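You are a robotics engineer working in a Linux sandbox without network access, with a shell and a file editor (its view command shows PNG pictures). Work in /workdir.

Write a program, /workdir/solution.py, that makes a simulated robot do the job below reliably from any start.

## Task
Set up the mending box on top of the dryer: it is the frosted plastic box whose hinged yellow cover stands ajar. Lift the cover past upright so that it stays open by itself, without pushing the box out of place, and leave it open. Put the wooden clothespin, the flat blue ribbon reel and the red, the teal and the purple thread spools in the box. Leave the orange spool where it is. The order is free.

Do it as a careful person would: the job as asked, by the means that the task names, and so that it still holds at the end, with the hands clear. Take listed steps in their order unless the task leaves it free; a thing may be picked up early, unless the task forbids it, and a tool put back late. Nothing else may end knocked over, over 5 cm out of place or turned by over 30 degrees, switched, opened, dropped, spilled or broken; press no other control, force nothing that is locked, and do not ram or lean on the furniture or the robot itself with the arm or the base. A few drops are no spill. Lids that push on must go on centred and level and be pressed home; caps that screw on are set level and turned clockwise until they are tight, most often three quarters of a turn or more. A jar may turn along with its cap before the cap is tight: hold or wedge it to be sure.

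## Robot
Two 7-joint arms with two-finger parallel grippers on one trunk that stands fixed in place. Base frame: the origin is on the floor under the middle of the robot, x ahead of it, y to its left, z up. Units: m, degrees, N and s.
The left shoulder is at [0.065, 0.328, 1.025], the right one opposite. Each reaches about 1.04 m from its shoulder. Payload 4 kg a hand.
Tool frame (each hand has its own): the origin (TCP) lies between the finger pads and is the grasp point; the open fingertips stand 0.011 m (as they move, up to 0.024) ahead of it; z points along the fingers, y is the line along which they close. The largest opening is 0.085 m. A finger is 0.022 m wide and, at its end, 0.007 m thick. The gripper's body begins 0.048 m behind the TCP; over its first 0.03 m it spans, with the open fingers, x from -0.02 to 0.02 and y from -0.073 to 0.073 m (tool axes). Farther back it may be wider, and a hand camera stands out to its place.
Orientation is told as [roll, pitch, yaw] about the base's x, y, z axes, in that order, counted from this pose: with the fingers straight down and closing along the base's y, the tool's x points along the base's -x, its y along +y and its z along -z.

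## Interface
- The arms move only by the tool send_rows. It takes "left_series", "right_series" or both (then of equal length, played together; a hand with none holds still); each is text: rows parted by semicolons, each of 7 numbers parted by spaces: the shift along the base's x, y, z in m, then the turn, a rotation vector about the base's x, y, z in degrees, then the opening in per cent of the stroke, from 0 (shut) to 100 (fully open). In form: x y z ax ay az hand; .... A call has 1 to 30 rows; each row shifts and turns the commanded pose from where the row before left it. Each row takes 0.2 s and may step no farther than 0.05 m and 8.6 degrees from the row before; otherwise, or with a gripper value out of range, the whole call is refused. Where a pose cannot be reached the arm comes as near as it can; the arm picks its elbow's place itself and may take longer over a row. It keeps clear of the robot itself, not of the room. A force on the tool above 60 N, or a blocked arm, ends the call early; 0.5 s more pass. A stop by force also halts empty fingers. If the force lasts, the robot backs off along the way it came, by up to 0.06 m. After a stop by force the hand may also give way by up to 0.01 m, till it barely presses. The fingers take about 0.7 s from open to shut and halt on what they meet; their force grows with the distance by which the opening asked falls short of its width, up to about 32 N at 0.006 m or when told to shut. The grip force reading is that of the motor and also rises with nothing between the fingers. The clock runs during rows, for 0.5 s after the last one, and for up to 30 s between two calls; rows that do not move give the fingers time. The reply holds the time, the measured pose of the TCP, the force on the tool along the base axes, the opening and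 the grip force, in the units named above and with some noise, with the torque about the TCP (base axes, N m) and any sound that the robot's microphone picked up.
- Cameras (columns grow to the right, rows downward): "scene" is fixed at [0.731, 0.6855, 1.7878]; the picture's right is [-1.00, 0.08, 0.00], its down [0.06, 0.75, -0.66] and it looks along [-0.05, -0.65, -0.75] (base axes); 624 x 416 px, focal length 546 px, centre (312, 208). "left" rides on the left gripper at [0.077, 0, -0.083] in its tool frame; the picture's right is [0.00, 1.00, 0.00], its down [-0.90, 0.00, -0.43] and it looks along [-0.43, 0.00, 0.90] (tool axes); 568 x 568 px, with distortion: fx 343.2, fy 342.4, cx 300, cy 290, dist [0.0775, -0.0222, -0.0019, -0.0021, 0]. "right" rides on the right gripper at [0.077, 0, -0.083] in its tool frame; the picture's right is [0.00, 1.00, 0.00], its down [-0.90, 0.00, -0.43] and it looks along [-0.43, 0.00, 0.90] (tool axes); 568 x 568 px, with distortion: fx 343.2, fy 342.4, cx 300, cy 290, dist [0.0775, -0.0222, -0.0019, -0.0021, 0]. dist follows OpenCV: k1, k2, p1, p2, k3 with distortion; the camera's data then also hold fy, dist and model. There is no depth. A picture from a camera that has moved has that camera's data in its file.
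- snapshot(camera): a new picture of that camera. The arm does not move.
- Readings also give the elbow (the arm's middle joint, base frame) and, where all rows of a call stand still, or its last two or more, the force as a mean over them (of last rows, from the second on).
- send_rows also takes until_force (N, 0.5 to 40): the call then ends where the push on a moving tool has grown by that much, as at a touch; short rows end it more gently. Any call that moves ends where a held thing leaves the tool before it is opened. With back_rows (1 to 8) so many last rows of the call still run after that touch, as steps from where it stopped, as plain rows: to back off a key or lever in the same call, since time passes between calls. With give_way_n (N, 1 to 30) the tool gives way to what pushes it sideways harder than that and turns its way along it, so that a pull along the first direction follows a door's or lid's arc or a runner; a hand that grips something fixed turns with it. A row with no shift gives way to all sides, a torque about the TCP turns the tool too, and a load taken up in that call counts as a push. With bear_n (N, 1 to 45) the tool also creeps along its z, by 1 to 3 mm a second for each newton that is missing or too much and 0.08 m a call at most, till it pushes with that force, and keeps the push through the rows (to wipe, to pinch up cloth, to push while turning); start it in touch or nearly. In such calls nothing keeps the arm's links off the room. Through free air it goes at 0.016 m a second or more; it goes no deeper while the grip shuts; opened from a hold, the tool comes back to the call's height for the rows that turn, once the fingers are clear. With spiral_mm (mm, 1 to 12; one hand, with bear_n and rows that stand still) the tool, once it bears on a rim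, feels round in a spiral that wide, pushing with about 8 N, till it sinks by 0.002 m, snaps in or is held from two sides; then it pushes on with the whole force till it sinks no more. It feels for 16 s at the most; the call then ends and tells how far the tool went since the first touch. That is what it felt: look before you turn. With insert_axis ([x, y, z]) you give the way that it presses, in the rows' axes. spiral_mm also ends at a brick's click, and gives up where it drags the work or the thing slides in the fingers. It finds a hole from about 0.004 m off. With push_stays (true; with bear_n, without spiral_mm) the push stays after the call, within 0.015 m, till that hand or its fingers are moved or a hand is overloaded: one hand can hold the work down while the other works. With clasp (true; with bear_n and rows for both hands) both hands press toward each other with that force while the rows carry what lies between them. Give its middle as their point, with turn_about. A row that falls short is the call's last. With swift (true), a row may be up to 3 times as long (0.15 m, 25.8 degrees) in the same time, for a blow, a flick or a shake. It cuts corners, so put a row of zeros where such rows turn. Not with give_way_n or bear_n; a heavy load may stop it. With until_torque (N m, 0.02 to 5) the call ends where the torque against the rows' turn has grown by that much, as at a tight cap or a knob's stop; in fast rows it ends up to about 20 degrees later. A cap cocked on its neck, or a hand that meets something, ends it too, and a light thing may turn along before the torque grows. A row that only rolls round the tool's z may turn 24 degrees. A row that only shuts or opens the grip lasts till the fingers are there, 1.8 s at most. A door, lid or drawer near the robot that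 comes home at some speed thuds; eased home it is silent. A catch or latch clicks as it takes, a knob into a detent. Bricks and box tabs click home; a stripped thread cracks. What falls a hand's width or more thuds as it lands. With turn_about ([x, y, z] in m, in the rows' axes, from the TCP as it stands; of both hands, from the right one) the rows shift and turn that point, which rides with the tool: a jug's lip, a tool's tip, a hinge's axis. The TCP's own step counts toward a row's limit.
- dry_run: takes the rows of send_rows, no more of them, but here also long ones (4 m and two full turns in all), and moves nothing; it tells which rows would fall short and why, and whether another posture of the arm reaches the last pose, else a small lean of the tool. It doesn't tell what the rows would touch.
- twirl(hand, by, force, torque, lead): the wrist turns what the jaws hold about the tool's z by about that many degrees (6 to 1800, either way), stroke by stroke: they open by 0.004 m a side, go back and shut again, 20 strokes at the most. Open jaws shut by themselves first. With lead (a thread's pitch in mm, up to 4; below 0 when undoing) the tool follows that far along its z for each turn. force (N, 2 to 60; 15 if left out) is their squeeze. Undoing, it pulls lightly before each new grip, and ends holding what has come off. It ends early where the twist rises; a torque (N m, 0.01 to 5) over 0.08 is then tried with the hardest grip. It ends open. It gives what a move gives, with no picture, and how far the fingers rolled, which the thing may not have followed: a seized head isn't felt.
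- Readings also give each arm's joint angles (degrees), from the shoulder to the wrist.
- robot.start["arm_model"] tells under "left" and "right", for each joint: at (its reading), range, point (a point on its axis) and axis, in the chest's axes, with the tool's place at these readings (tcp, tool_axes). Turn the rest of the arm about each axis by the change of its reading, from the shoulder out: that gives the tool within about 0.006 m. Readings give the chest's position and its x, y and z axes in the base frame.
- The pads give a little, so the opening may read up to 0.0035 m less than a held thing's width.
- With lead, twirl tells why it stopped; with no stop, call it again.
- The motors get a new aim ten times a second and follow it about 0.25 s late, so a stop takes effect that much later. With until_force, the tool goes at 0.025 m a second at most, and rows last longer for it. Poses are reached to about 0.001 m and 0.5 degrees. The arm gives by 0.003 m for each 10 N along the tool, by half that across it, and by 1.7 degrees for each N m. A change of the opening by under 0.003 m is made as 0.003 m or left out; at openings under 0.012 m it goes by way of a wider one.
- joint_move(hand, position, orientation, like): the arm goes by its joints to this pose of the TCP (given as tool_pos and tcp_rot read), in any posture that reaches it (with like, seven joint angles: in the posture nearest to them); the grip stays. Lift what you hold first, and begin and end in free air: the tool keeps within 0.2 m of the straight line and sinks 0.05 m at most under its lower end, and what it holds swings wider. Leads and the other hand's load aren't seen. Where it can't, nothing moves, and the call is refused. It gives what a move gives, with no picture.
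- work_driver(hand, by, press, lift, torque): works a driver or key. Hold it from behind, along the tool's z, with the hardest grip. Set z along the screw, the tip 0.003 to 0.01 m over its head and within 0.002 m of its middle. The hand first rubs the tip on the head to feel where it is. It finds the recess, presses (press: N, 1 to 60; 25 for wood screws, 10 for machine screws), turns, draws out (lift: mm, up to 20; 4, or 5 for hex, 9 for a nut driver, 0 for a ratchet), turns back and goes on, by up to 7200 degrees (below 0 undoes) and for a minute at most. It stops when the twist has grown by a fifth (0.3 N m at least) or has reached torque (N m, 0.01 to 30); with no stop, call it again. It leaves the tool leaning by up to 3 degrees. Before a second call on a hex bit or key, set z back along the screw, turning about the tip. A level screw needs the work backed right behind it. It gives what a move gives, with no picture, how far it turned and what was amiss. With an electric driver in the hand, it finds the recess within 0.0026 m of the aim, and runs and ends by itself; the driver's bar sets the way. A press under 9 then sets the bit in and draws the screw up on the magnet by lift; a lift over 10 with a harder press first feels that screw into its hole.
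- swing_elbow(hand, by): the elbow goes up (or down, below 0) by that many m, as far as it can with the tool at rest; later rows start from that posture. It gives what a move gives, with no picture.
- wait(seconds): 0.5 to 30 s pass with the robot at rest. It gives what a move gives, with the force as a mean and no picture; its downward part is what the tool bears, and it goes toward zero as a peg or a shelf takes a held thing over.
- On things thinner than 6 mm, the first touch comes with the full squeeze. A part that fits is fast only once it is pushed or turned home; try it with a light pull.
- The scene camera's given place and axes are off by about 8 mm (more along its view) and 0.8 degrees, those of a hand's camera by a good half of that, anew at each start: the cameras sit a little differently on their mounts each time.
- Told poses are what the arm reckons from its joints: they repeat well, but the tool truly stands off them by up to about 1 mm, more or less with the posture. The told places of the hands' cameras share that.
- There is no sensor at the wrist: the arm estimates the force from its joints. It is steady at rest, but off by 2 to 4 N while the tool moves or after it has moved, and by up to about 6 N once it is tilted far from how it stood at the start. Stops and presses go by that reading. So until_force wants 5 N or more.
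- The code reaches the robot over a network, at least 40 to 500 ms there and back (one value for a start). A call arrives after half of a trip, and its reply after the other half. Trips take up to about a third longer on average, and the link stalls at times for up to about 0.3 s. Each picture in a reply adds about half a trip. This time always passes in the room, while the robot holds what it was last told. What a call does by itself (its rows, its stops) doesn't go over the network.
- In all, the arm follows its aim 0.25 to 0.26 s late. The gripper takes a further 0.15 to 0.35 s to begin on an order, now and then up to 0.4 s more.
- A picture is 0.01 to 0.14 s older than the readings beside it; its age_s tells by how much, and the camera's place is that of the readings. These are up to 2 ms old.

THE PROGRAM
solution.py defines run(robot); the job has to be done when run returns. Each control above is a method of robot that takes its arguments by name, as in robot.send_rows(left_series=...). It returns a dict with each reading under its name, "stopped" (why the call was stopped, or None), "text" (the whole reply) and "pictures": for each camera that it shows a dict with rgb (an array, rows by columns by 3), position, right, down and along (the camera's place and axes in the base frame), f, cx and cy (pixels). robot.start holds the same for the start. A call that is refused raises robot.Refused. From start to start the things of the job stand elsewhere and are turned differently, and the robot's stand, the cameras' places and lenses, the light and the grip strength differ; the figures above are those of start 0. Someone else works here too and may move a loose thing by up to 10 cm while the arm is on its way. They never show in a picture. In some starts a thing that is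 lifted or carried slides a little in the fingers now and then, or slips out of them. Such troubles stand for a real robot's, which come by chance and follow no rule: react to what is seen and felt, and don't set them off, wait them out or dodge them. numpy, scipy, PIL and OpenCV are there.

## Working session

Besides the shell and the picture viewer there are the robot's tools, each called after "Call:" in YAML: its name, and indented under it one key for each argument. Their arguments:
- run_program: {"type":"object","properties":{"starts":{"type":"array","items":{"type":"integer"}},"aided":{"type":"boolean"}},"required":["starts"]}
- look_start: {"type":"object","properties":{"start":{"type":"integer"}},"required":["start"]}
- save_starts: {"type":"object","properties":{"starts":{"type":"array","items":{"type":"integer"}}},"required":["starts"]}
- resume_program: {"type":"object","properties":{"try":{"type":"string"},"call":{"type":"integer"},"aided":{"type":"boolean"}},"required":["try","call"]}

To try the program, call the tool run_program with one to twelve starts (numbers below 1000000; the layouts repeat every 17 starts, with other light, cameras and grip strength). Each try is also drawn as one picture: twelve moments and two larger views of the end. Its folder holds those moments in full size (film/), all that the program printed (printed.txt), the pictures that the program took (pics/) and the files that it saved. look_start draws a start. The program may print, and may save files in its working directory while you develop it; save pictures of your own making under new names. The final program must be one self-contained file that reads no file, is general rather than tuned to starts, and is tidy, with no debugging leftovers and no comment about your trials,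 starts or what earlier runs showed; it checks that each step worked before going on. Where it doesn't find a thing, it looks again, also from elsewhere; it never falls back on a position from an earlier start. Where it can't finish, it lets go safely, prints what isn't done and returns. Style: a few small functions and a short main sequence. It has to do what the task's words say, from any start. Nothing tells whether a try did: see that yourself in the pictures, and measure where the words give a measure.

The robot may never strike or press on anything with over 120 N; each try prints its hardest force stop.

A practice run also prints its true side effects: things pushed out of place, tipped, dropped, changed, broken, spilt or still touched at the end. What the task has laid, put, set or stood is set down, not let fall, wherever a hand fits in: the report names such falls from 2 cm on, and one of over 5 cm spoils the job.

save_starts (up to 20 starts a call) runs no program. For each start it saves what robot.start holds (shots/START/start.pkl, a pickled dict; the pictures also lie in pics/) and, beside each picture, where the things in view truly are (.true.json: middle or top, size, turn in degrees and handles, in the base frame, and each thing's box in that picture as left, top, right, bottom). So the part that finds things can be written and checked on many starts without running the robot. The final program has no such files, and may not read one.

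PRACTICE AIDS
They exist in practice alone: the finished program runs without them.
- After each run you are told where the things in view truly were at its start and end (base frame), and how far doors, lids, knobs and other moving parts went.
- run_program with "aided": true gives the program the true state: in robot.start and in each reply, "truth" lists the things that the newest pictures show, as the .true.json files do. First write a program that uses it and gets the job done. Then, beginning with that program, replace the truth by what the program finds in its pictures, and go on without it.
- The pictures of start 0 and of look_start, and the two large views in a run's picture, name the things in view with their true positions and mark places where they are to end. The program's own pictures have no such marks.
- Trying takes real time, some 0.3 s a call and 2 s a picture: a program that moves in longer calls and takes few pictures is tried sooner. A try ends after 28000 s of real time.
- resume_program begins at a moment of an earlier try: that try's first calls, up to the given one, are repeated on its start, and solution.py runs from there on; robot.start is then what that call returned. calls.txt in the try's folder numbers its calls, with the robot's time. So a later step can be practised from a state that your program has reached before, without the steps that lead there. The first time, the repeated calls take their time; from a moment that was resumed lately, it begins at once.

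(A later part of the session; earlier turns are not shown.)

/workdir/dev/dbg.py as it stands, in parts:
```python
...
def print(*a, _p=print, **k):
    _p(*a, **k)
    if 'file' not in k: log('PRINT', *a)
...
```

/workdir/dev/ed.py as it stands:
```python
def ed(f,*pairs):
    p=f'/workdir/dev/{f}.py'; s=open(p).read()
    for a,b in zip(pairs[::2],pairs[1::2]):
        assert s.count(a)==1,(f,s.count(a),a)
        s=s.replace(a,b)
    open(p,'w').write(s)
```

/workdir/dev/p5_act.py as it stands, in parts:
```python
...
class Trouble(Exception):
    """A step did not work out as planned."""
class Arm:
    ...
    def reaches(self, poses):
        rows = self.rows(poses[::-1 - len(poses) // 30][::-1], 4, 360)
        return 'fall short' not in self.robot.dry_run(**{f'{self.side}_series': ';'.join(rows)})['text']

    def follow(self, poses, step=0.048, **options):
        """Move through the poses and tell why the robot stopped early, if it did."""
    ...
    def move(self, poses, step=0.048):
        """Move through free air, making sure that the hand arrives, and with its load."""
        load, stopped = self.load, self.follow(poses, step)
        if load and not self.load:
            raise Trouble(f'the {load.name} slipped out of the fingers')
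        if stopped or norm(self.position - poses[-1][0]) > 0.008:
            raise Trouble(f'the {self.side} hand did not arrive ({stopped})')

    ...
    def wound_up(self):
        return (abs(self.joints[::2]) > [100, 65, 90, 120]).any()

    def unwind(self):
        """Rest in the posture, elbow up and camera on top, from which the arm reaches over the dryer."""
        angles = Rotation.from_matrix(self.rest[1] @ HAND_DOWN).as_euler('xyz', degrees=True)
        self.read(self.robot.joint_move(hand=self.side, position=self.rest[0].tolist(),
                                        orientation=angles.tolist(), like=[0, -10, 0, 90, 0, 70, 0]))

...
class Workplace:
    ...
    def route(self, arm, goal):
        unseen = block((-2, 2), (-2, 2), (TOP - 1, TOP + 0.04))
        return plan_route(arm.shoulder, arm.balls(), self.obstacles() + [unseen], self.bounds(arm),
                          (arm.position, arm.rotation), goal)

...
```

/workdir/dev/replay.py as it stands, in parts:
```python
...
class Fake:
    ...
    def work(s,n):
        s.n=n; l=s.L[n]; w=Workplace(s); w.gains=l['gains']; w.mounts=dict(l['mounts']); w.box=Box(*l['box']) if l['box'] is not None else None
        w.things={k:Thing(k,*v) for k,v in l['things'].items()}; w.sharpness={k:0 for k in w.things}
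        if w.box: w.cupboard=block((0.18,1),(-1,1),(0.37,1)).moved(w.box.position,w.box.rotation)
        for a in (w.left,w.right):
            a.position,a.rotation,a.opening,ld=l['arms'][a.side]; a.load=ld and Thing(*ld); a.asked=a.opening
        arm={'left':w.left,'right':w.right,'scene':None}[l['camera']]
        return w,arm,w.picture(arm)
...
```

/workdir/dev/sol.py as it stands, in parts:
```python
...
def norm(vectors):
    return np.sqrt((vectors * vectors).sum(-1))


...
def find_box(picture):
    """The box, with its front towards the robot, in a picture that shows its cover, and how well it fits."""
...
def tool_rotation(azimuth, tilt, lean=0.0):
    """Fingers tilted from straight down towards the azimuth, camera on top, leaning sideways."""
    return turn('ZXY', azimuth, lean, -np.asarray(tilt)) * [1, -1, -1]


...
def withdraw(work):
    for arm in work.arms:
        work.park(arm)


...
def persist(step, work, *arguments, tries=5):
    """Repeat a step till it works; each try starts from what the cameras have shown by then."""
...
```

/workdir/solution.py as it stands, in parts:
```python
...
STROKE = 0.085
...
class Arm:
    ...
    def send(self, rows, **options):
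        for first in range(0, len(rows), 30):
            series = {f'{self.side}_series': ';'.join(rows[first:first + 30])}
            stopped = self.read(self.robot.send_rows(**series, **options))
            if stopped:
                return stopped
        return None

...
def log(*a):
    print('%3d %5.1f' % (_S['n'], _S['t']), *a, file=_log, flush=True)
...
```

```bash
cd /workdir/dev; cat p2_sight.py p3_find.py
```

```text
# ---------------------------------------------------------------- sight

HUES = {'red': (-2, 13, 0.28), 'orange': (20, 8, 0.3), 'teal': (187, 22, 0.17), 'blue': (223, 16, 0.42),
        'purple': (277, 32, 0.11), 'wood': (38, 12, 0.16), 'yellow': (48, 14, 0.44)}   # hue, spread, saturation


def ramp(values, width):
    return np.clip(0.5 + values / width, 0, 1)


def white_gains(rgb):
    """Channel gains that make the many nearly grey pixels of a picture neutral."""
    pixels = rgb[::4, ::4].reshape(-1, 3).astype(float)
    pixels = pixels[(pixels.min(1) > 45) & (pixels.max(1) < 245)]
    tints = pixels / pixels.mean(1, keepdims=True)
    tint = np.ones(3)
    for _ in range(6):
        off = norm(tints - tint)
        tint = np.median(tints[off <= np.median(off)], axis=0)
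    return (1 / tint).astype(np.float32)


def balanced(rgb, gains):
    """White-balanced colours, with a burnt-out channel made up from the others so that wood stays wood."""
    colours = rgb.astype(np.float32) * gains
    red, green, blue = cv2.split(colours)
    least = cv2.merge([green + 0.55 * np.maximum(green - blue, 0), np.minimum(red, blue), np.minimum(red, green)])
    return np.where(rgb > 245, np.maximum(colours, least), colours)


def colour_maps(rgb):
    """For each colour, how well every pixel fits it, from 0 to 1."""
    hue, saturation, value = cv2.split(cv2.cvtColor(rgb, cv2.COLOR_RGB2HSV))
    maps = {name: ramp(spread - abs((hue - centre + 180) % 360 - 180), 6) * ramp(saturation - least, 0.3 * least)
            * ramp(value - 35, 20) for name, (centre, spread, least) in HUES.items()}
    # The glossy top mirrors the cover and the cupboards in the hue of wood, but darker.
    maps['wood'] *= ramp(value - min(1.05 * np.median(value), 140), 20) * ramp(0.48 - saturation, 0.06)
    return maps


class Picture:
    """An undistorted picture with its colour maps and its camera's pose."""

    def __init__(self, data, camera, gains, mounts, hand=()):
        self.camera, self.mounts, self.hand = camera, mounts, list(hand)
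        self.told = np.array(data['position']), np.array([data['right'], data['down'], data['along']]).T
        self.focal = np.array([data['f'], data.get('fy', data['f'])])
        self.middle = np.array([data['cx'], data['cy']], float)
        lens = np.vstack([np.c_[np.diag(self.focal), self.middle], UP]), np.array(data.get('dist', [0.0] * 5))
        self.rgb = cv2.undistort(balanced(data['rgb'], gains), *lens)
        self.filled = cv2.undistort(np.ones(self.rgb.shape[:2], np.float32), *lens) > 0.999
        self.maps = colour_maps(self.rgb)
        self.mount(mounts[camera])

    def mount(self, error):
        """Correct the told pose by the shift (m) and turn (rad) of the camera on its mount."""
        self.eye = self.told[0] + self.told[1] @ error[:3]
        self.axes = self.told[1] @ Rotation.from_rotvec(error[3:]).as_matrix()

    def project(self, points):
        seen = (points - self.eye) @ self.axes
        return seen[..., :2] / np.maximum(seen[..., 2:], 0.01) * self.focal + self.middle

    def on_level(self, pixel, height):
        ray = self.axes @ np.r_[(pixel - self.middle) / self.focal, 1]
        return self.eye + ray * (height - self.eye[2]) / min(ray[2], -1e-6)

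    def polygon(self, points):
        return cv2.convexHull(self.project(points).astype(np.float32))[:, 0]

    def cover_mask(self, solids, margin):
        mask = np.zeros(self.filled.shape, np.uint8)
        for corners in (solid.corners() for solid in solids):
            if ((corners - self.eye) @ self.axes[:, 2]).min() > 0.01:
                fill(mask, self.polygon(corners), 1)
        return cv2.dilate(mask, np.ones((2 * margin + 1,) * 2, np.uint8)) > 0

    def view_of(self, solids):
        return self.cover_mask(solids, 0) & self.filled & ~self.cover_mask(self.hand, 6)


def fill(canvas, polygon, value):
    cv2.fillConvexPoly(canvas, np.round(polygon * 8).astype(np.int32), value, cv2.LINE_8, 3)


def blobs(mask):
    """The larger connected patches of a mask as arrays of pixels, the largest first."""
    _, labels, stats, _ = cv2.connectedComponentsWithStats(mask.astype(np.uint8))
    order = 1 + np.argsort(-stats[1:, cv2.CC_STAT_AREA])[:12]
    return [np.argwhere(labels == k)[:, ::-1] for k in order if stats[k, cv2.CC_STAT_AREA] >= 8]


def cover_outline(picture):
    """Sub-pixel points on the free edge of the largest bright yellow patch."""
    red, green, blue = cv2.split(picture.rgb)
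    yellow = np.minimum(red, 1.25 * green) - blue
    strong = cv2.blur(yellow * picture.maps['yellow'], (5, 5)).max()
    mask = (picture.maps['yellow'] + picture.maps['wood'] > 0.5) & (yellow > max(0.5 * strong, 40))
    contours = cv2.findContours(mask.astype(np.uint8), cv2.RETR_EXTERNAL, cv2.CHAIN_APPROX_NONE)[0]
    if not contours:
        return np.zeros((0, 2))
    points = max(contours, key=cv2.contourArea)[:, 0].astype(float)
    along = np.roll(points, -3, 0) - np.roll(points, 3, 0)
    across = along[:, ::-1] * [-1, 1] / (norm(along)[:, None] + 1e-9)
    offsets = np.linspace(-3, 3, 25)
    samples = points[:, None] + offsets[:, None] * across[:, None]
    slope = np.diff(map_coordinates(yellow, samples.T[::-1], order=1, mode='nearest').T) ** 2
    shift = slope @ (offsets[1:] + offsets[:-1]) / 2 / (slope.sum(1) + 1e-9)
    free = picture.filled & ~picture.cover_mask(picture.hand, 6)
    free = cv2.erode(free.astype(np.uint8), np.ones((7, 7), np.uint8), borderValue=0) > 0
    keep = free[points[:, 1].astype(int), points[:, 0].astype(int)]
    return (points + shift[:, None] * across)[keep][::3]


def outline_misfit(picture, points, box):
    """Signed distances (pixels) of outline points from the edge of the box's cover."""
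    distances = []
    for part in box.cover:
        polygon = picture.polygon(part.corners()).astype(float)
        edges = np.roll(polygon, -1, 0) - polygon
        outward = edges[:, ::-1] * [1, -1] / (norm(edges)[:, None] + 1e-9)
        distances.append((points @ outward.T - (polygon * outward).sum(1)).max(1))
    return np.minimum(*distances)


def fit_box(pictures, guess, calibrate=False):
    """The box that fits the cover's outlines, and the share of the outlines that it explains.

    When calibrating, the cameras' mount errors are fitted along with it.
    """
    outlines = [cover_outline(picture) for picture in pictures]
    if sum(map(len, outlines)) < 25:
        return guess, 0.0
    mounts = pictures[0].mounts
    cameras = sorted({picture.camera for picture in pictures}) if calibrate else []
    scale = np.r_[0.004, 0.004, 2, 4, np.tile([0.003, 0.003, 0.005, 0.006, 0.006, 0.006], len(cameras))]

    def misfits(x):
        values = x * scale
        mounts.update(zip(cameras, values[4:].reshape(-1, 6)))
        box = Box(*(guess.values + values[:4]))
        for picture in pictures:
            picture.mount(mounts[picture.camera])
        return np.concatenate([outline_misfit(*pair, box) for pair in zip(pictures, outlines)])

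    def residuals(x, tolerance):
        off = misfits(x) / tolerance
        return np.r_[np.sign(off) * np.sqrt(np.log1p(off ** 2)) * 0.5, 0.05 * x[:4], x[4:]]

    x = np.zeros(len(scale))
    for tolerance in (10, 3, 0.7):
        x = least_squares(residuals, x, jacobian(residuals), args=(tolerance,), max_nfev=25, xtol=1e-4, ftol=1e-4).x
    return Box(*(guess.values + (x * scale)[:4])), np.mean(abs(misfits(x)) < 1.5)


def jacobian(function):
    def slopes(x, *args):
        here = function(x, *args)
        return np.array([(function(x + 0.01 * step, *args) - here) / 0.01 for step in np.eye(len(x))]).T
    return slopes


def find_box(picture):
    """The box, with its front towards the robot, in a picture that shows its cover, and how well it fits."""
    outline = cover_outline(picture)
    if len(outline) < 25:
        return None, 0.0
    middle = picture.on_level(outline.mean(0), TOP + 0.135)
    guesses = [Box(0, 0, bearing(middle) + yaw, angle) for yaw in range(-75, 76, 15) for angle in (15, 30, 60, 90, 120)]
    guesses = [box.shifted(middle - box.cover[0].centre) for box in guesses]
    guesses.sort(key=lambda box: np.mean(abs(outline_misfit(picture, outline, box))))
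    fits = [fit_box([picture], guess) for guess in guesses[:6]]
    return max(((box, min(share, 0.15 + yellow_share(picture, box))) for box, share in fits
                if abs(box.yaw - bearing(middle)) < 85 and -5 < box.angle < 130),
               key=lambda fit: fit[1], default=(None, 0.0))


def yellow_share(picture, box):
    """How much of the cover's face the picture shows in yellow."""
    area = cv2.contourArea(picture.polygon(box.cover[0].corners()))
    return picture.maps['yellow'][picture.view_of(box.cover)].sum() / (area + 1)


class Evidence:
    """What one picture says for and against poses of a thing near a first guess."""

    def __init__(self, picture, guess, box, others):
        inside = box.holds(guess.position)
        solids = (box.cover if inside else box.solids) + [part for other in others for part in other.parts]
        hiding = [solid for solid in solids if solid.may_hide(picture.eye, guess.hull) or solid.colour == guess.colour]
        clear = picture.filled & ~picture.cover_mask(picture.hand + hiding, 2)
        if inside:
            clear &= picture.cover_mask([box.mouth], 0)
        self.picture, self.clear = picture, clear

    def count(self, thing):
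        """For each part: pixels of the right colour, pixels in view, and pixels in all."""
        picture, counts = self.picture, np.zeros((len(thing.parts), 3))
        polygons = [picture.polygon(part.corners()) for part in thing.parts]
        points = np.vstack(polygons)
        low, high = np.clip([points.min(0), points.max(0) + 2], 0, self.clear.shape[::-1]).astype(int)
        if (high <= low).any() or (thing.position - picture.eye) @ picture.axes[:, 2] < 0.05:
            return counts
        window = np.s_[low[1]:high[1], low[0]:high[0]]
        labels = np.zeros(high[::-1] - low[::-1], np.uint8)
        for k in paint_order(thing, picture.eye):
            fill(labels, polygons[k] - low, k + 1)
        framed = min(1.0, np.prod(high - low) / np.prod(np.ptp(points, axis=0) + 1))
        for k, part in enumerate(thing.parts):
            own = labels == k + 1
            seen = own & self.clear[window]
            counts[k] = picture.maps[part.colour][window][seen].sum(), seen.sum(), own.sum() / framed
        return counts

    def score(self, thing):
        right, seen, _ = self.count(thing).sum(0)
        return 2 * right - seen

    def judge(self, thing, expected):
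        """How well the visible pixels fit (0 to 1), and how much of the thing is in view.

        A thing has to show its own colour, unless it is expected there and that colour is out of sight.
        """
        counts = self.count(thing)
        right, seen, whole = counts.sum(0)
        credit = 0.25 * seen * expected
        own_colour = (counts[0, 0] + credit) / (counts[0, 1] + credit + 8)
        near, far = (self.picture.cover_mask([thing.hull], margin) for margin in (2, 6))
        around = self.picture.maps[thing.colour][far & ~near & self.clear]
        spill = max(0.0, around.sum() / (around.size + 1) - 0.25)
        return min(right / (seen + 8), own_colour + 0.2) - spill, seen / (whole + 1)

    def refine(self, make, values, steps):
        """The best thing made from values near the given ones, by a compass search."""
        values, best = np.array(values, float), self.score(make(*values))
        for size in (1, 0.4, 0.15, 0.06):
            for _ in range(8):
                before = best
                for step in np.vstack([np.diag(steps), -np.diag(steps)]) * size:
                    score = self.score(make(*(values + step)))
                    if score > best:
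                        values, best = values + step, score
                if best == before:
                    break
        return make(*values)


def paint_order(thing, eye):
    return sorted(range(len(thing.parts)), key=lambda k: -norm(thing.parts[k].centre - eye))


def resting(name, x, y, yaw, level, lying):
    """A thing standing, or lying on its side, on a surface at the given height."""
    rotation = turn('ZY', yaw, 90 * lying)
    half = Thing(name).hull.half
    return Thing(name, np.array([x, y, level + half[0 if lying else 2]]), rotation, lying)


def support_height(points, box, others):
    """The height of what things above these points would rest on."""
    level = TOP + BOX_FLOOR * (abs(box.body.local(points))[..., :2] < BOX_HALF[:2]).all(-1)
    for reel in others:
        if reel.name == 'ribbon reel' and not reel.lying:
            above = norm(points[..., :2] - reel.position[:2]) < REEL_SEAT
            level = np.where(above, reel.position[2] + reel.hull.half[2], level)
    return level


def settle(picture, guess, box, others, expected=False):
    """The resting pose near a guess that fits the picture best, with its fit and share in view."""
    evidence = Evidence(picture, guess, box, others)
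    level = support_height(guess.position, box, others)
    x, y, _ = guess.position

    def fit(lying):
        def make(x, y, yaw=0.0):
            return resting(guess.name, x, y, yaw, level, lying)
        if lying:
            yaw = max(range(0, 180, 12), key=lambda yaw: evidence.score(make(x, y, yaw)))
            thing = evidence.refine(make, [x, y, yaw], [0.008, 0.008, 10])
        else:
            thing = evidence.refine(make, [x, y], [0.008, 0.008])
        return thing, *evidence.judge(thing, expected)

    fits = [fit(guess.lying)]
    if guess.round and fits[0][1] < (0.5 if guess.name == 'ribbon reel' else 0.75):
        fits += [toppled for toppled in [fit(not guess.lying)] if toppled[1] > 0.72]
    return max(fits, key=lambda fit: evidence.score(fit[0]))


def search(picture, name, box, others):
    """The best fit of a thing to any patch of its colour on the top or in the box."""
    model, fits = Thing(name), []
    height = model.hull.half[2 if model.round else 0]
    same = [part for other in others for part in other.parts if part.colour == model.colour]
    mask = (picture.maps[model.colour] > 0.5) & ~picture.cover_mask(picture.hand + same, 2)
    for pixels in blobs(mask):
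        point = picture.on_level(pixels.mean(0), TOP + height)
        across = np.ptp(pixels, axis=0).max() * norm(point - picture.eye) / picture.focal[0]
        if norm(point - box.position) < 0.55 and 0.01 < across < 0.13 and len(fits) < 5:
            level = support_height(point, box, others)
            x, y, _ = picture.on_level(pixels.mean(0), level + height)
            fits.append(settle(picture, resting(name, x, y, 0, level, not model.round), box, others))
    return max(fits, key=lambda fit: (fit[1] - 0.5) * fit[2], default=(None, 0.0, 0.0))
```

```bash
cd /workdir/dev; mkdir -p old3; cp p*.py old3/; cat ed.py; cat build.sh; python3 - <<'EOF'
from ed import ed
ed('p5_act',
"""        return (abs(self.joints[::2]) > [100, 65, 90, 120]).any()
""",
"""        \"\"\"Whether a rolling joint is far round, or the wrist is bent the other way than at rest.\"\"\"
        return (abs(self.joints[::2]) > [100, 65, 90, 120]).any() or self.joints[5] < 10
""",
"""    def park(self, arm):
        if norm(arm.position - arm.rest[0]) > 0.01:
            if arm.follow(self.route(arm, arm.rest)):
                raise Trouble(f'the {arm.side} hand was stopped on its way back')
            arm.unwind()
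""",
"""    def can_go(self, arm, way):
        return arm.reaches(self.route(arm, way[-1]) + way[::-1])

    def park(self, arm):
        away = norm(arm.position - arm.rest[0]) > 0.01
        if away and arm.follow(self.route(arm, arm.rest)):
            raise Trouble(f'the {arm.side} hand was stopped on its way back')
        if (away or arm.wound_up()) and not arm.load:
            arm.unwind()
""",
"""        if (arm.wound_up() and not arm.load) or not arm.reaches(self.route(arm, way[-1]) + way[::-1]):
""",
"""        if not arm.load and (arm.wound_up() or not self.can_go(arm, way)):
""")
ed('p6_job',
"""        if plan and plan.cost < patience:
""",
"""        if plan and plan.cost < patience and (not work.left.wound_up() or work.can_go(work.left, plan.way)):
""",
"""def survey(work):
    \"\"\"Find the box, calibrate the cameras on its cover, and find the things.\"\"\"
    pictures = [work.picture()]
    work.box, share = find_box(pictures[0])
    if share < 0.6:
        raise Trouble('the box was not found')
""",
"""def spot_box(work):
    \"\"\"The box and the picture that shows it: the scene camera's or, failing that, a hand's.\"\"\"
    for arm in (None, work.left, work.right):
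        if arm:
            arm.move([arm.lookout])
        picture = work.picture(arm)
        box, share = find_box(picture)
        if arm:
            arm.move([arm.rest])
        if share > 0.6:
            return box, picture
    raise Trouble('the box was not found')


def survey(work):
    \"\"\"Find the box, calibrate the cameras on its cover, and find the things.\"\"\"
    if work.box:
        withdraw(work)
    work.box, *pictures = spot_box(work)
""",
"""    persist(slide_box, work, np.zeros(3))
    persist(withdraw, work)
""",
"""    persist(put_aside, work)
    persist(slide_box, work, np.zeros(3))
    persist(withdraw, work)
""",
"""            if attempt > 1 and work.cupboard:
""",
"""            if attempt > 1 and work.box:
""")
ed('p5_act',
"""        self.keep_out =""",
"""        self.lookout = np.array([0.52, 0.3 * sign, 1.3]), tool_rotation(-20 * sign, 75)
        self.keep_out =""")
EOF
python3 - <<'EOF'
import sys; sys.path.insert(0,'/workdir/dev')
import json,glob
for s in range(17):
    t=json.load(open(glob.glob(f'/workdir/shots/{s}/pics/*scene*.true.json')[0]))
    t=t if isinstance(t,list) else t.get('things',t)
    print(s,[(x['name'],[round(v,2) for v in x.get('centre',x.get('top',[]))],round(x.get('yaw',0))) for x in t if x['name']=='freezer box'])
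EOF
```

```text
def ed(f,*pairs):
    p=f'/workdir/dev/{f}.py'; s=open(p).read()
    for a,b in zip(pairs[::2],pairs[1::2]):
        assert s.count(a)==1,(f,s.count(a),a)
        s=s.replace(a,b)
    open(p,'w').write(s)
#!/bin/bash
# build.sh [final]
cd /workdir/dev; cat p1_shapes.py p2_sight.py p3_find.py p4_plan.py p5_act.py p6_job.py > sol.py
if [ "$1" = final ]; then cp sol.py ../solution.py; else cat sol.py dbg.py > ../solution.py; fi
python3 -m pyflakes sol.py 2>/dev/null; python3 -c "import ast;ast.parse(open('/workdir/solution.py').read())"; wc -l sol.py
0 [('freezer box', [0.85, 0.12, 1.02], -90)]
1 [('freezer box', [0.55, 0.57, 1.02], -90)]
2 [('freezer box', [0.85, 0.12, 1.02], -90)]
3 [('freezer box', [0.85, 0.07, 1.02], -90)]
4 [('freezer box', [0.86, 0.01, 1.02], -135)]
5 [('freezer box', [0.79, 0.01, 1.02], -135)]
6 [('freezer box', [0.79, 0.01, 1.02], -135)]
7 [('freezer box', [0.85, 0.12, 1.02], -90)]
8 [('freezer box', [0.85, 0.07, 1.02], -90)]
9 [('freezer box', [0.85, 0.07, 1.02], -90)]
10 [('freezer box', [0.85, 0.07, 1.02], -90)]
11 [('freezer box', [0.79, 0.01, 1.02], -135)]
12 [('freezer box', [0.85, 0.07, 1.02], -90)]
13 [('freezer box', [0.79, 0.01, 1.02], -135)]
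14 [('freezer box', [0.86, 0.09, 1.02], -135)]
15 [('freezer box', [0.86, 0.01, 1.02], -135)]
16 [('freezer box', [0.85, 0.07, 1.02], -90)]
```

```bash
cd /workdir/dev; python3 - <<'EOF'
from ed import ed
ed('p5_act',
"""        self.lookout = np.array([0.52, 0.3 * sign, 1.3]), tool_rotation(-20 * sign, 75)
""", "")
ed('p6_job',
"""def spot_box(work):
    \"\"\"The box and the picture that shows it: the scene camera's or, failing that, a hand's.\"\"\"
    for arm in (None, work.left, work.right):
        if arm:
            arm.move([arm.lookout])
        picture = work.picture(arm)
        box, share = find_box(picture)
        if arm:
            arm.move([arm.rest])
        if share > 0.6:
            return box, picture
    raise Trouble('the box was not found')
""",
"""def overviews(work):
    \"\"\"A picture of the scene camera, then pictures that the hands take from where they rest.\"\"\"
    yield work.picture()
    for arm in (work.left, work.right):
        for azimuth in (-30, 30):
            arm.move([(arm.rest[0], tool_rotation(azimuth, 70))])
            picture = work.picture(arm)
            arm.move([arm.rest])
            yield picture


def spot_box(work):
    \"\"\"The box and the first overview that shows it.\"\"\"
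    for picture in overviews(work):
        box, share = find_box(picture)
        if share > 0.6:
            return box, picture
    raise Trouble('the box was not found')
""")
EOF
cat > drill.py <<'EOF'


# ======== DRILL (dev only): rehearse recovery by letting go on purpose
_done = set()
_move = Arm.move
def _drill_move(a, poses, step=0.048):
    if a.load and a.load.name not in _done and len(poses) > 1:
        name, long = a.load.name, step > 0.03
        cut = {'red spool': not long and len(poses), 'ribbon reel': long and 2, 'teal spool': long and len(poses)}.get(name)
        if cut:
            _done.add(name)
            a.follow(poses[:cut], step)
            log('DRILL drop', name, a.position * 1000)
            a.send(['0 0 0 0 0 0 %.1f' % min(100, 100 * (a.opening + 0.008) / STROKE)])
            a.send(['0 0 0 0 0 0 0'])
            poses = poses[cut:] or poses[-1:]
    return _move(a, poses, step)
Arm.move = _drill_move
_overviews = overviews
def overviews(work):
    it = _overviews(work)
    if work.box is None and int(work.robot.start['pictures']['scene']['rgb'].sum()) % 2 == 0:
        next(it); log('DRILL skip scene')
    return it
EOF
./build.sh; cat drill.py >> ../solution.py
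```

```text
1342 sol.py
```

Call:
run_program:
  starts: [1,3,4,5,7,14]
  aided: true

```text
start 1: the program ran to its end; ended at 373 s after 157 calls; force stops 0; side effects: none; picture: runs/015_start1/film.png
truly, at the start (base frame, m): freezer box lid middle [0.556, 0.57, 1.105], turned to 28.8 degrees (shut 0.0, open 125.0); clothespin middle [0.54, 0.405, 0.983], turned -73.0 degrees; freezer box middle [0.55, 0.57, 1.025], turned -90.0 degrees; ribbon reel middle [0.806, 0.245, 0.99], turned 114.0 degrees; thread spool middle [0.609, 0.802, 1.002], turned -44.0 degrees; thread spool middle [0.582, 0.3, 1.002], turned 86.0 degrees; thread spool middle [0.454, 0.629, 1.002], turned 99.0 degrees; dryer program dial middle [0.246, 0.541, 0.902], turned to 0.0 degrees (shut 0.0, open 315.0); dryer power key middle [0.253, 0.624, 0.851], slid to -0.0 (shut 0.0, open 0.002); dryer start key middle [0.253, 0.451, 0.851], slid to -0.0 (shut 0.0, open 0.002); dryer more dry key middle [0.253, 0.368, 0.873], slid to -0.0 (shut 0.0, open 0.002); utility sponge middle [0.6, -0.63, 0.931]; washer chime key middle [0.253, 0.99, 0.873], slid to -0.0 (shut 0.0, open 0.002)
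truly, at the end (base frame, m): freezer box lid middle [0.647, 0.57, 1.129], turned to 121.9 degrees (shut 0.0, open 125.0); clothespin middle [0.571, 0.556, 1.007], turned -75.0 degrees; freezer box middle [0.551, 0.57, 1.025], turned -90.0 degrees; ribbon reel middle [0.555, 0.574, 0.994], turned 128.0 degrees; thread spool middle [0.565, 0.589, 1.026], turned -59.0 degrees; thread spool middle [0.583, 0.625, 1.006], turned 142.0 degrees; thread spool middle [0.516, 0.62, 0.998], turned -25.0 degrees; clothespin jaw middle [0.573, 0.556, 1.015], turned to -0.0 degrees (shut 0.0, open 16.0); dryer more dry key middle [0.253, 0.368, 0.873], slid to -0.0 (shut 0.0, open 0.002); dryer low heat key middle [0.253, 0.311, 0.873], slid to -0.0 (shut 0.0, open 0.002); dryer chime key middle [0.253, 0.254, 0.873], slid to -0.0 (shut 0.0, open 0.002); dryer program dial middle [0.246, 0.541, 0.902], turned to 0.0 degrees (shut 0.0, open 315.0)
truly, parts that move: freezer box lid turns from 0 (shut) to 125 (open) degrees: 28.8 at the start, 28.8 to 121.9 on the way, 121.9 at the end; dryer program dial turns from 0 (shut) to 315 (open) degrees: 0 at the start, 0 to 0 on the way, 0 at the end; dryer power key slides from 0 (shut) to 2 (open) mm: -0 at the start, -0 to -0 on the way, -0 at the end; dryer start key slides from 0 (shut) to 2 (open) mm: -0 at the start, -0 to -0 on the way, -0 at the end; dryer more dry key slides from 0 (shut) to 2 (open) mm: -0 at the start, -0 to -0 on the way, -0 at the end; washer chime key slides from 0 (shut) to 2 (open) mm: -0 at the start, -0 to -0 on the way, -0 at the end; clothespin jaw turns from 0 (shut) to 16 (open) degrees: -0 at the start, -0 to -0 on the way, -0 at the end; dryer low heat key slides from 0 (shut) to 2 (open) mm: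 -0 at the start, -0 to -0 on the way, -0 at the end
Trouble: the ribbon reel slipped out of the fingers
Trouble: the red spool slipped out of the fingers
Trouble: the teal spool slipped out of the fingers
Done.

start 3: the program ran to its end; ended at 441 s after 177 calls; force stops 0; side effects: none; picture: runs/015_start3/film.png
truly, at the start (base frame, m): freezer box lid middle [0.856, 0.07, 1.105], turned to 28.8 degrees (shut 0.0, open 125.0); clothespin middle [0.708, 0.138, 0.983], turned -86.0 degrees; freezer box middle [0.85, 0.07, 1.025], turned -90.0 degrees; ribbon reel middle [0.986, -0.277, 0.99], turned 124.0 degrees; thread spool middle [0.842, 0.288, 1.002], turned -65.0 degrees; thread spool middle [0.752, 0.039, 1.002], turned 66.0 degrees; thread spool middle [0.699, 0.039, 1.002], turned -101.0 degrees; dryer chime key middle [0.553, -0.246, 0.873], slid to -0.0 (shut 0.0, open 0.002); dryer low heat key middle [0.553, -0.189, 0.873], slid to -0.0 (shut 0.0, open 0.002); washer chime key middle [0.553, 0.49, 0.873], slid to -0.0 (shut 0.0, open 0.002); dryer more dry key middle [0.553, -0.132, 0.873], slid to -0.0 (shut 0.0, open 0.002); washer soak key middle [0.553, 0.547, 0.873], slid to -0.0 (shut 0.0, open 0.002); dryer power key middle [0.553, 0.124, 0.851], slid to -0.0 (shut 0.0, open 0.002); dryer program dial middle [0.546, 0.041, 0.902], turned to 0.0 degrees (shut 0.0, open 315.0); washer hot key middle [0.553, 0.604, 0.873], slid to -0.0 (shut 0.0, open 0.002); clothespin jaw middle [0.71, 0.138, 0.991], turned to -0.0 degrees (shut 0.0, open 16.0)
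truly, at the end (base frame, m): freezer box lid middle [0.943, 0.07, 1.131], turned to 118.1 degrees (shut 0.0, open 125.0); clothespin middle [0.859, 0.089, 1.007], turned -83.0 degrees; freezer box middle [0.851, 0.07, 1.025], turned -90.0 degrees; ribbon reel middle [0.858, 0.071, 0.994], turned 178.0 degrees; thread spool middle [0.84, 0.063, 1.026], turned -57.0 degrees; thread spool middle [0.88, 0.02, 1.006], turned 7.0 degrees; thread spool middle [0.885, 0.068, 1.026], turned -96.0 degrees; dryer chime key middle [0.553, -0.246, 0.873], slid to -0.0 (shut 0.0, open 0.002); dryer low heat key middle [0.553, -0.189, 0.873], slid to -0.0 (shut 0.0, open 0.002)
truly, parts that move: freezer box lid turns from 0 (shut) to 125 (open) degrees: 28.8 at the start, 28.8 to 118.1 on the way, 118.1 at the end; dryer chime key slides from 0 (shut) to 2 (open) mm: -0 at the start, -0 to -0 on the way, -0 at the end; dryer low heat key slides from 0 (shut) to 2 (open) mm: -0 at the start, -0 to -0 on the way, -0 at the end; washer chime key slides from 0 (shut) to 2 (open) mm: -0 at the start, -0 to -0 on the way, -0 at the end; dryer more dry key slides from 0 (shut) to 2 (open) mm: -0 at the start, -0 to -0 on the way, -0 at the end; washer soak key slides from 0 (shut) to 2 (open) mm: -0 at the start, -0 to -0 on the way, -0 at the end; dryer power key slides from 0 (shut) to 2 (open) mm: -0 at the start, -0 to -0 on the way, -0 at the end; dryer program dial turns from 0 (shut) to 315 (open) degrees: 0 at the start, 0 to 0 on the way, 0 at the end
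Trouble: the ribbon reel slipped out of the fingers
Trouble: the fingers missed the clothespin
Trouble: the red spool slipped out of the fingers
Trouble: the teal spool slipped out of the fingers
Done.

start 4: the program ran to its end; ended at 640 s after 202 calls; force stops 0; side effects: none; picture: runs/015_start4/film.png
truly, at the start (base frame, m): freezer box lid middle [0.867, 0.01, 1.105], turned to 28.8 degrees (shut 0.0, open 125.0); clothespin middle [0.641, -0.074, 0.983], turned -38.0 degrees; freezer box middle [0.863, 0.014, 1.025], turned -135.0 degrees; ribbon reel middle [0.756, -0.22, 0.99], turned 54.0 degrees; thread spool middle [0.812, 0.197, 1.002], turned 103.0 degrees; thread spool middle [0.8, -0.273, 1.002], turned 9.0 degrees; thread spool middle [0.948, 0.098, 1.002], turned 158.0 degrees; clothespin jaw middle [0.643, -0.072, 0.991], turned to -0.0 degrees (shut 0.0, open 16.0); dryer program dial middle [0.627, 0.209, 0.902], turned to 0.0 degrees (shut 0.0, open 315.0); dryer more dry key middle [0.51, 0.081, 0.873], slid to -0.0 (shut 0.0, open 0.002); dryer start key middle [0.569, 0.14, 0.851], slid to -0.0 (shut 0.0, open 0.002); dryer low heat key middle [0.47, 0.041, 0.873], slid to -0.0 (shut 0.0, open 0.002); dryer chime key middle [0.429, 0.001, 0.873], slid to -0.0 (shut 0.0, open 0.002); dryer power key middle [0.691, 0.262, 0.851], slid to -0.0 (shut 0.0, open 0.002)
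truly, at the end (base frame, m): freezer box lid middle [0.928, -0.052, 1.131], turned to 118.0 degrees (shut 0.0, open 125.0); clothespin middle [0.825, -0.026, 0.988], turned -28.0 degrees; freezer box middle [0.863, 0.013, 1.025], turned -135.0 degrees; ribbon reel middle [0.877, 0.006, 0.994], turned 57.0 degrees; thread spool middle [0.831, 0.0, 1.01], turned 84.0 degrees; thread spool middle [0.896, 0.014, 1.018], turned -122.0 degrees; thread spool middle [0.825, 0.035, 1.006], turned 166.0 degrees
truly, parts that move: freezer box lid turns from 0 (shut) to 125 (open) degrees: 28.8 at the start, 28.8 to 118 on the way, 118 at the end; clothespin jaw turns from 0 (shut) to 16 (open) degrees: -0 at the start, -0 to 0.2 on the way, -0 at the end; dryer program dial turns from 0 (shut) to 315 (open) degrees: 0 at the start, 0 to 0 on the way, 0 at the end; dryer more dry key slides from 0 (shut) to 2 (open) mm: -0 at the start, -0 to -0 on the way, -0 at the end; dryer start key slides from 0 (shut) to 2 (open) mm: -0 at the start, -0 to -0 on the way, -0 at the end; dryer low heat key slides from 0 (shut) to 2 (open) mm: -0 at the start, -0 to -0 on the way, -0 at the end; dryer chime key slides from 0 (shut) to 2 (open) mm: -0 at the start, -0 to -0 on the way, -0 at the end; dryer power key slides from 0 (shut) to 2 (open) mm: -0 at the start, -0 to -0 on the way, -0 at the end
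Trouble: the ribbon reel slipped out of the fingers
Trouble: something is no longer where it was
Trouble: something is no longer where it was
Trouble: the red spool slipped out of the fingers
Trouble: something is no longer where it was
Trouble: the teal spool slipped out of the fingers
Done.

start 5: the program ran to its end; ended at 570 s after 202 calls; force stops 0; side effects: none; picture: runs/015_start5/film.png
truly, at the start (base frame, m): freezer box lid middle [0.796, 0.01, 1.105], turned to 28.8 degrees (shut 0.0, open 125.0); clothespin middle [0.725, 0.17, 0.983], turned -59.0 degrees; freezer box middle [0.792, 0.014, 1.025], turned -135.0 degrees; ribbon reel middle [0.828, -0.269, 0.99], turned -52.0 degrees; thread spool middle [0.904, 0.221, 1.002], turned 32.0 degrees; thread spool middle [0.798, -0.187, 1.002], turned -39.0 degrees; thread spool middle [0.965, 0.057, 1.002], turned 24.0 degrees; dryer program dial middle [0.556, 0.209, 0.902], turned to 0.0 degrees (shut 0.0, open 315.0); dryer start key middle [0.498, 0.14, 0.851], slid to -0.0 (shut 0.0, open 0.002); dryer more dry key middle [0.439, 0.081, 0.873], slid to -0.0 (shut 0.0, open 0.002); dryer power key middle [0.62, 0.262, 0.851], slid to -0.0 (shut 0.0, open 0.002); dryer low heat key middle [0.399, 0.041, 0.873], slid to -0.0 (shut 0.0, open 0.002); clothespin jaw middle [0.727, 0.172, 0.991], turned to -0.0 degrees (shut 0.0, open 16.0); dryer chime key middle [0.359, 0.001, 0.873], slid to -0.0 (shut 0.0, open 0.002); washer water valve middle [0.835, -0.623, 1.113], turned to 0.0 degrees (shut -90.0, open 0.0)
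truly, at the end (base frame, m): freezer box lid middle [0.858, -0.053, 1.13], turned to 119.0 degrees (shut 0.0, open 125.0); clothespin middle [0.787, -0.003, 1.007], turned -136.0 degrees; freezer box middle [0.793, 0.013, 1.025], turned -135.0 degrees; ribbon reel middle [0.795, 0.015, 0.994], turned -45.0 degrees; thread spool middle [0.855, 0.025, 1.006], turned 29.0 degrees; thread spool middle [0.813, 0.021, 1.018], turned -111.0 degrees; thread spool middle [0.798, -0.013, 1.031], turned 110.0 degrees; dryer program dial middle [0.556, 0.209, 0.902], turned to 0.0 degrees (shut 0.0, open 315.0)
truly, parts that move: freezer box lid turns from 0 (shut) to 125 (open) degrees: 28.8 at the start, 28.8 to 119 on the way, 119 at the end; dryer program dial turns from 0 (shut) to 315 (open) degrees: 0 at the start, 0 to 0 on the way, 0 at the end; dryer start key slides from 0 (shut) to 2 (open) mm: -0 at the start, -0 to -0 on the way, -0 at the end; dryer more dry key slides from 0 (shut) to 2 (open) mm: -0 at the start, -0 to -0 on the way, -0 at the end; dryer power key slides from 0 (shut) to 2 (open) mm: -0 at the start, -0 to -0 on the way, -0 at the end; dryer low heat key slides from 0 (shut) to 2 (open) mm: -0 at the start, -0 to -0 on the way, -0 at the end; clothespin jaw turns from 0 (shut) to 16 (open) degrees: -0 at the start, -0 to -0 on the way, -0 at the end; dryer chime key slides from 0 (shut) to 2 (open) mm: -0 at the start, -0 to -0 on the way, -0 at the end
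Trouble: the ribbon reel slipped out of the fingers
Trouble: the red spool slipped out of the fingers
Trouble: the teal spool slipped out of the fingers
Done.

start 7: the program ran to its end; ended at 491 s after 177 calls; force stops 0; side effects: none; picture: runs/015_start7/film.png
truly, at the start (base frame, m): freezer box lid middle [0.856, 0.12, 1.105], turned to 28.8 degrees (shut 0.0, open 125.0); clothespin middle [0.913, -0.021, 0.983], turned -97.0 degrees; freezer box middle [0.85, 0.12, 1.025], turned -90.0 degrees; ribbon reel middle [1.05, -0.191, 0.99], turned 135.0 degrees; thread spool middle [0.724, 0.171, 1.002], turned -118.0 degrees; thread spool middle [0.743, -0.106, 1.002], turned -165.0 degrees; thread spool middle [0.946, 0.35, 1.002], turned 170.0 degrees; dryer chime key middle [0.553, -0.196, 0.873], slid to -0.0 (shut 0.0, open 0.002); dryer power key middle [0.553, 0.174, 0.851], slid to -0.0 (shut 0.0, open 0.002); dryer low heat key middle [0.553, -0.139, 0.873], slid to -0.0 (shut 0.0, open 0.002); washer chime key middle [0.553, 0.54, 0.873], slid to -0.0 (shut 0.0, open 0.002); dryer program dial middle [0.546, 0.091, 0.902], turned to 0.0 degrees (shut 0.0, open 315.0); dryer more dry key middle [0.553, -0.082, 0.873], slid to -0.0 (shut 0.0, open 0.002); washer soak key middle [0.553, 0.597, 0.873], slid to -0.0 (shut 0.0, open 0.002); washer hot key middle [0.553, 0.654, 0.873], slid to -0.0 (shut 0.0, open 0.002)
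truly, at the end (base frame, m): freezer box lid middle [0.944, 0.118, 1.13], turned to 119.2 degrees (shut 0.0, open 125.0); freezer box middle [0.851, 0.119, 1.025], turned -91.0 degrees; ribbon reel middle [0.856, 0.121, 0.994], turned 163.0 degrees; thread spool middle [0.886, 0.077, 1.006], turned -144.0 degrees; thread spool middle [0.867, 0.122, 1.018], turned -89.0 degrees; thread spool middle [0.841, 0.069, 0.998], turned -121.0 degrees; dryer chime key middle [0.553, -0.196, 0.873], slid to -0.0 (shut 0.0, open 0.002)
truly, parts that move: freezer box lid turns from 0 (shut) to 125 (open) degrees: 28.8 at the start, 28.8 to 119.2 on the way, 119.2 at the end; dryer chime key slides from 0 (shut) to 2 (open) mm: -0 at the start, -0 to -0 on the way, -0 at the end; dryer power key slides from 0 (shut) to 2 (open) mm: -0 at the start, -0 to -0 on the way, -0 at the end; dryer low heat key slides from 0 (shut) to 2 (open) mm: -0 at the start, -0 to -0 on the way, -0 at the end; washer chime key slides from 0 (shut) to 2 (open) mm: -0 at the start, -0 to -0 on the way, -0 at the end; dryer program dial turns from 0 (shut) to 315 (open) degrees: 0 at the start, 0 to 0 on the way, 0 at the end; dryer more dry key slides from 0 (shut) to 2 (open) mm: -0 at the start, -0 to -0 on the way, -0 at the end; washer soak key slides from 0 (shut) to 2 (open) mm: -0 at the start, -0 to -0 on the way, -0 at the end
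Trouble: the ribbon reel slipped out of the fingers
Trouble: the red spool slipped out of the fingers
Trouble: the teal spool slipped out of the fingers
Done.

start 14: the program ran to its end; ended at 528 s after 182 calls; force stops 0; side effects: none; picture: runs/015_start14/film.png
truly, at the start (base frame, m): freezer box lid middle [0.867, 0.081, 1.105], turned to 28.8 degrees (shut 0.0, open 125.0); freezer box middle [0.863, 0.085, 1.025], turned -135.0 degrees; ribbon reel middle [0.936, -0.17, 0.99], turned -42.0 degrees; thread spool middle [0.826, 0.287, 1.002], turned -175.0 degrees; thread spool middle [0.622, -0.144, 1.002], turned -66.0 degrees; thread spool middle [0.972, 0.03, 1.002], turned -93.0 degrees; dryer more dry key middle [0.51, 0.152, 0.873], slid to -0.0 (shut 0.0, open 0.002); dryer program dial middle [0.627, 0.28, 0.902], turned to 0.0 degrees (shut 0.0, open 315.0); dryer low heat key middle [0.47, 0.112, 0.873], slid to -0.0 (shut 0.0, open 0.002); dryer start key middle [0.569, 0.21, 0.851], slid to -0.0 (shut 0.0, open 0.002); dryer chime key middle [0.429, 0.071, 0.873], slid to -0.0 (shut 0.0, open 0.002); dryer power key middle [0.691, 0.333, 0.851], slid to -0.0 (shut 0.0, open 0.002)
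truly, at the end (base frame, m): freezer box lid middle [0.93, 0.018, 1.13], turned to 119.1 degrees (shut 0.0, open 125.0); clothespin middle [0.86, 0.05, 1.007], turned 41.0 degrees; freezer box middle [0.863, 0.083, 1.025], turned -135.0 degrees; ribbon reel middle [0.876, 0.068, 0.994], turned -40.0 degrees; thread spool middle [0.892, 0.121, 1.006], turned 171.0 degrees; thread spool middle [0.921, 0.099, 1.006], turned -26.0 degrees; thread spool middle [0.889, 0.066, 1.018], turned -100.0 degrees; dryer program dial middle [0.627, 0.28, 0.902], turned to 0.0 degrees (shut 0.0, open 315.0); tap spout middle [0.589, -0.759, 1.13], turned to 0.0 degrees (shut 0.0, open 60.0)
truly, parts that move: freezer box lid turns from 0 (shut) to 125 (open) degrees: 28.8 at the start, 28.8 to 119.1 on the way, 119.1 at the end; dryer more dry key slides from 0 (shut) to 2 (open) mm: -0 at the start, -0 to -0 on the way, -0 at the end; dryer program dial turns from 0 (shut) to 315 (open) degrees: 0 at the start, 0 to 0 on the way, 0 at the end; dryer low heat key slides from 0 (shut) to 2 (open) mm: -0 at the start, -0 to -0 on the way, -0 at the end; dryer start key slides from 0 (shut) to 2 (open) mm: -0 at the start, -0 to -0 on the way, -0 at the end; dryer chime key slides from 0 (shut) to 2 (open) mm: -0 at the start, -0 to -0 on the way, -0 at the end; dryer power key slides from 0 (shut) to 2 (open) mm: -0 at the start, -0 to -0 on the way, -0 at the end; tap spout turns from 0 (shut) to 60 (open) degrees: 0 at the start, 0 to 0 on the way, 0 at the end
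Trouble: the teal spool slipped out of the fingers
Trouble: the ribbon reel slipped out of the fingers
Trouble: the red spool slipped out of the fingers
Done.
```

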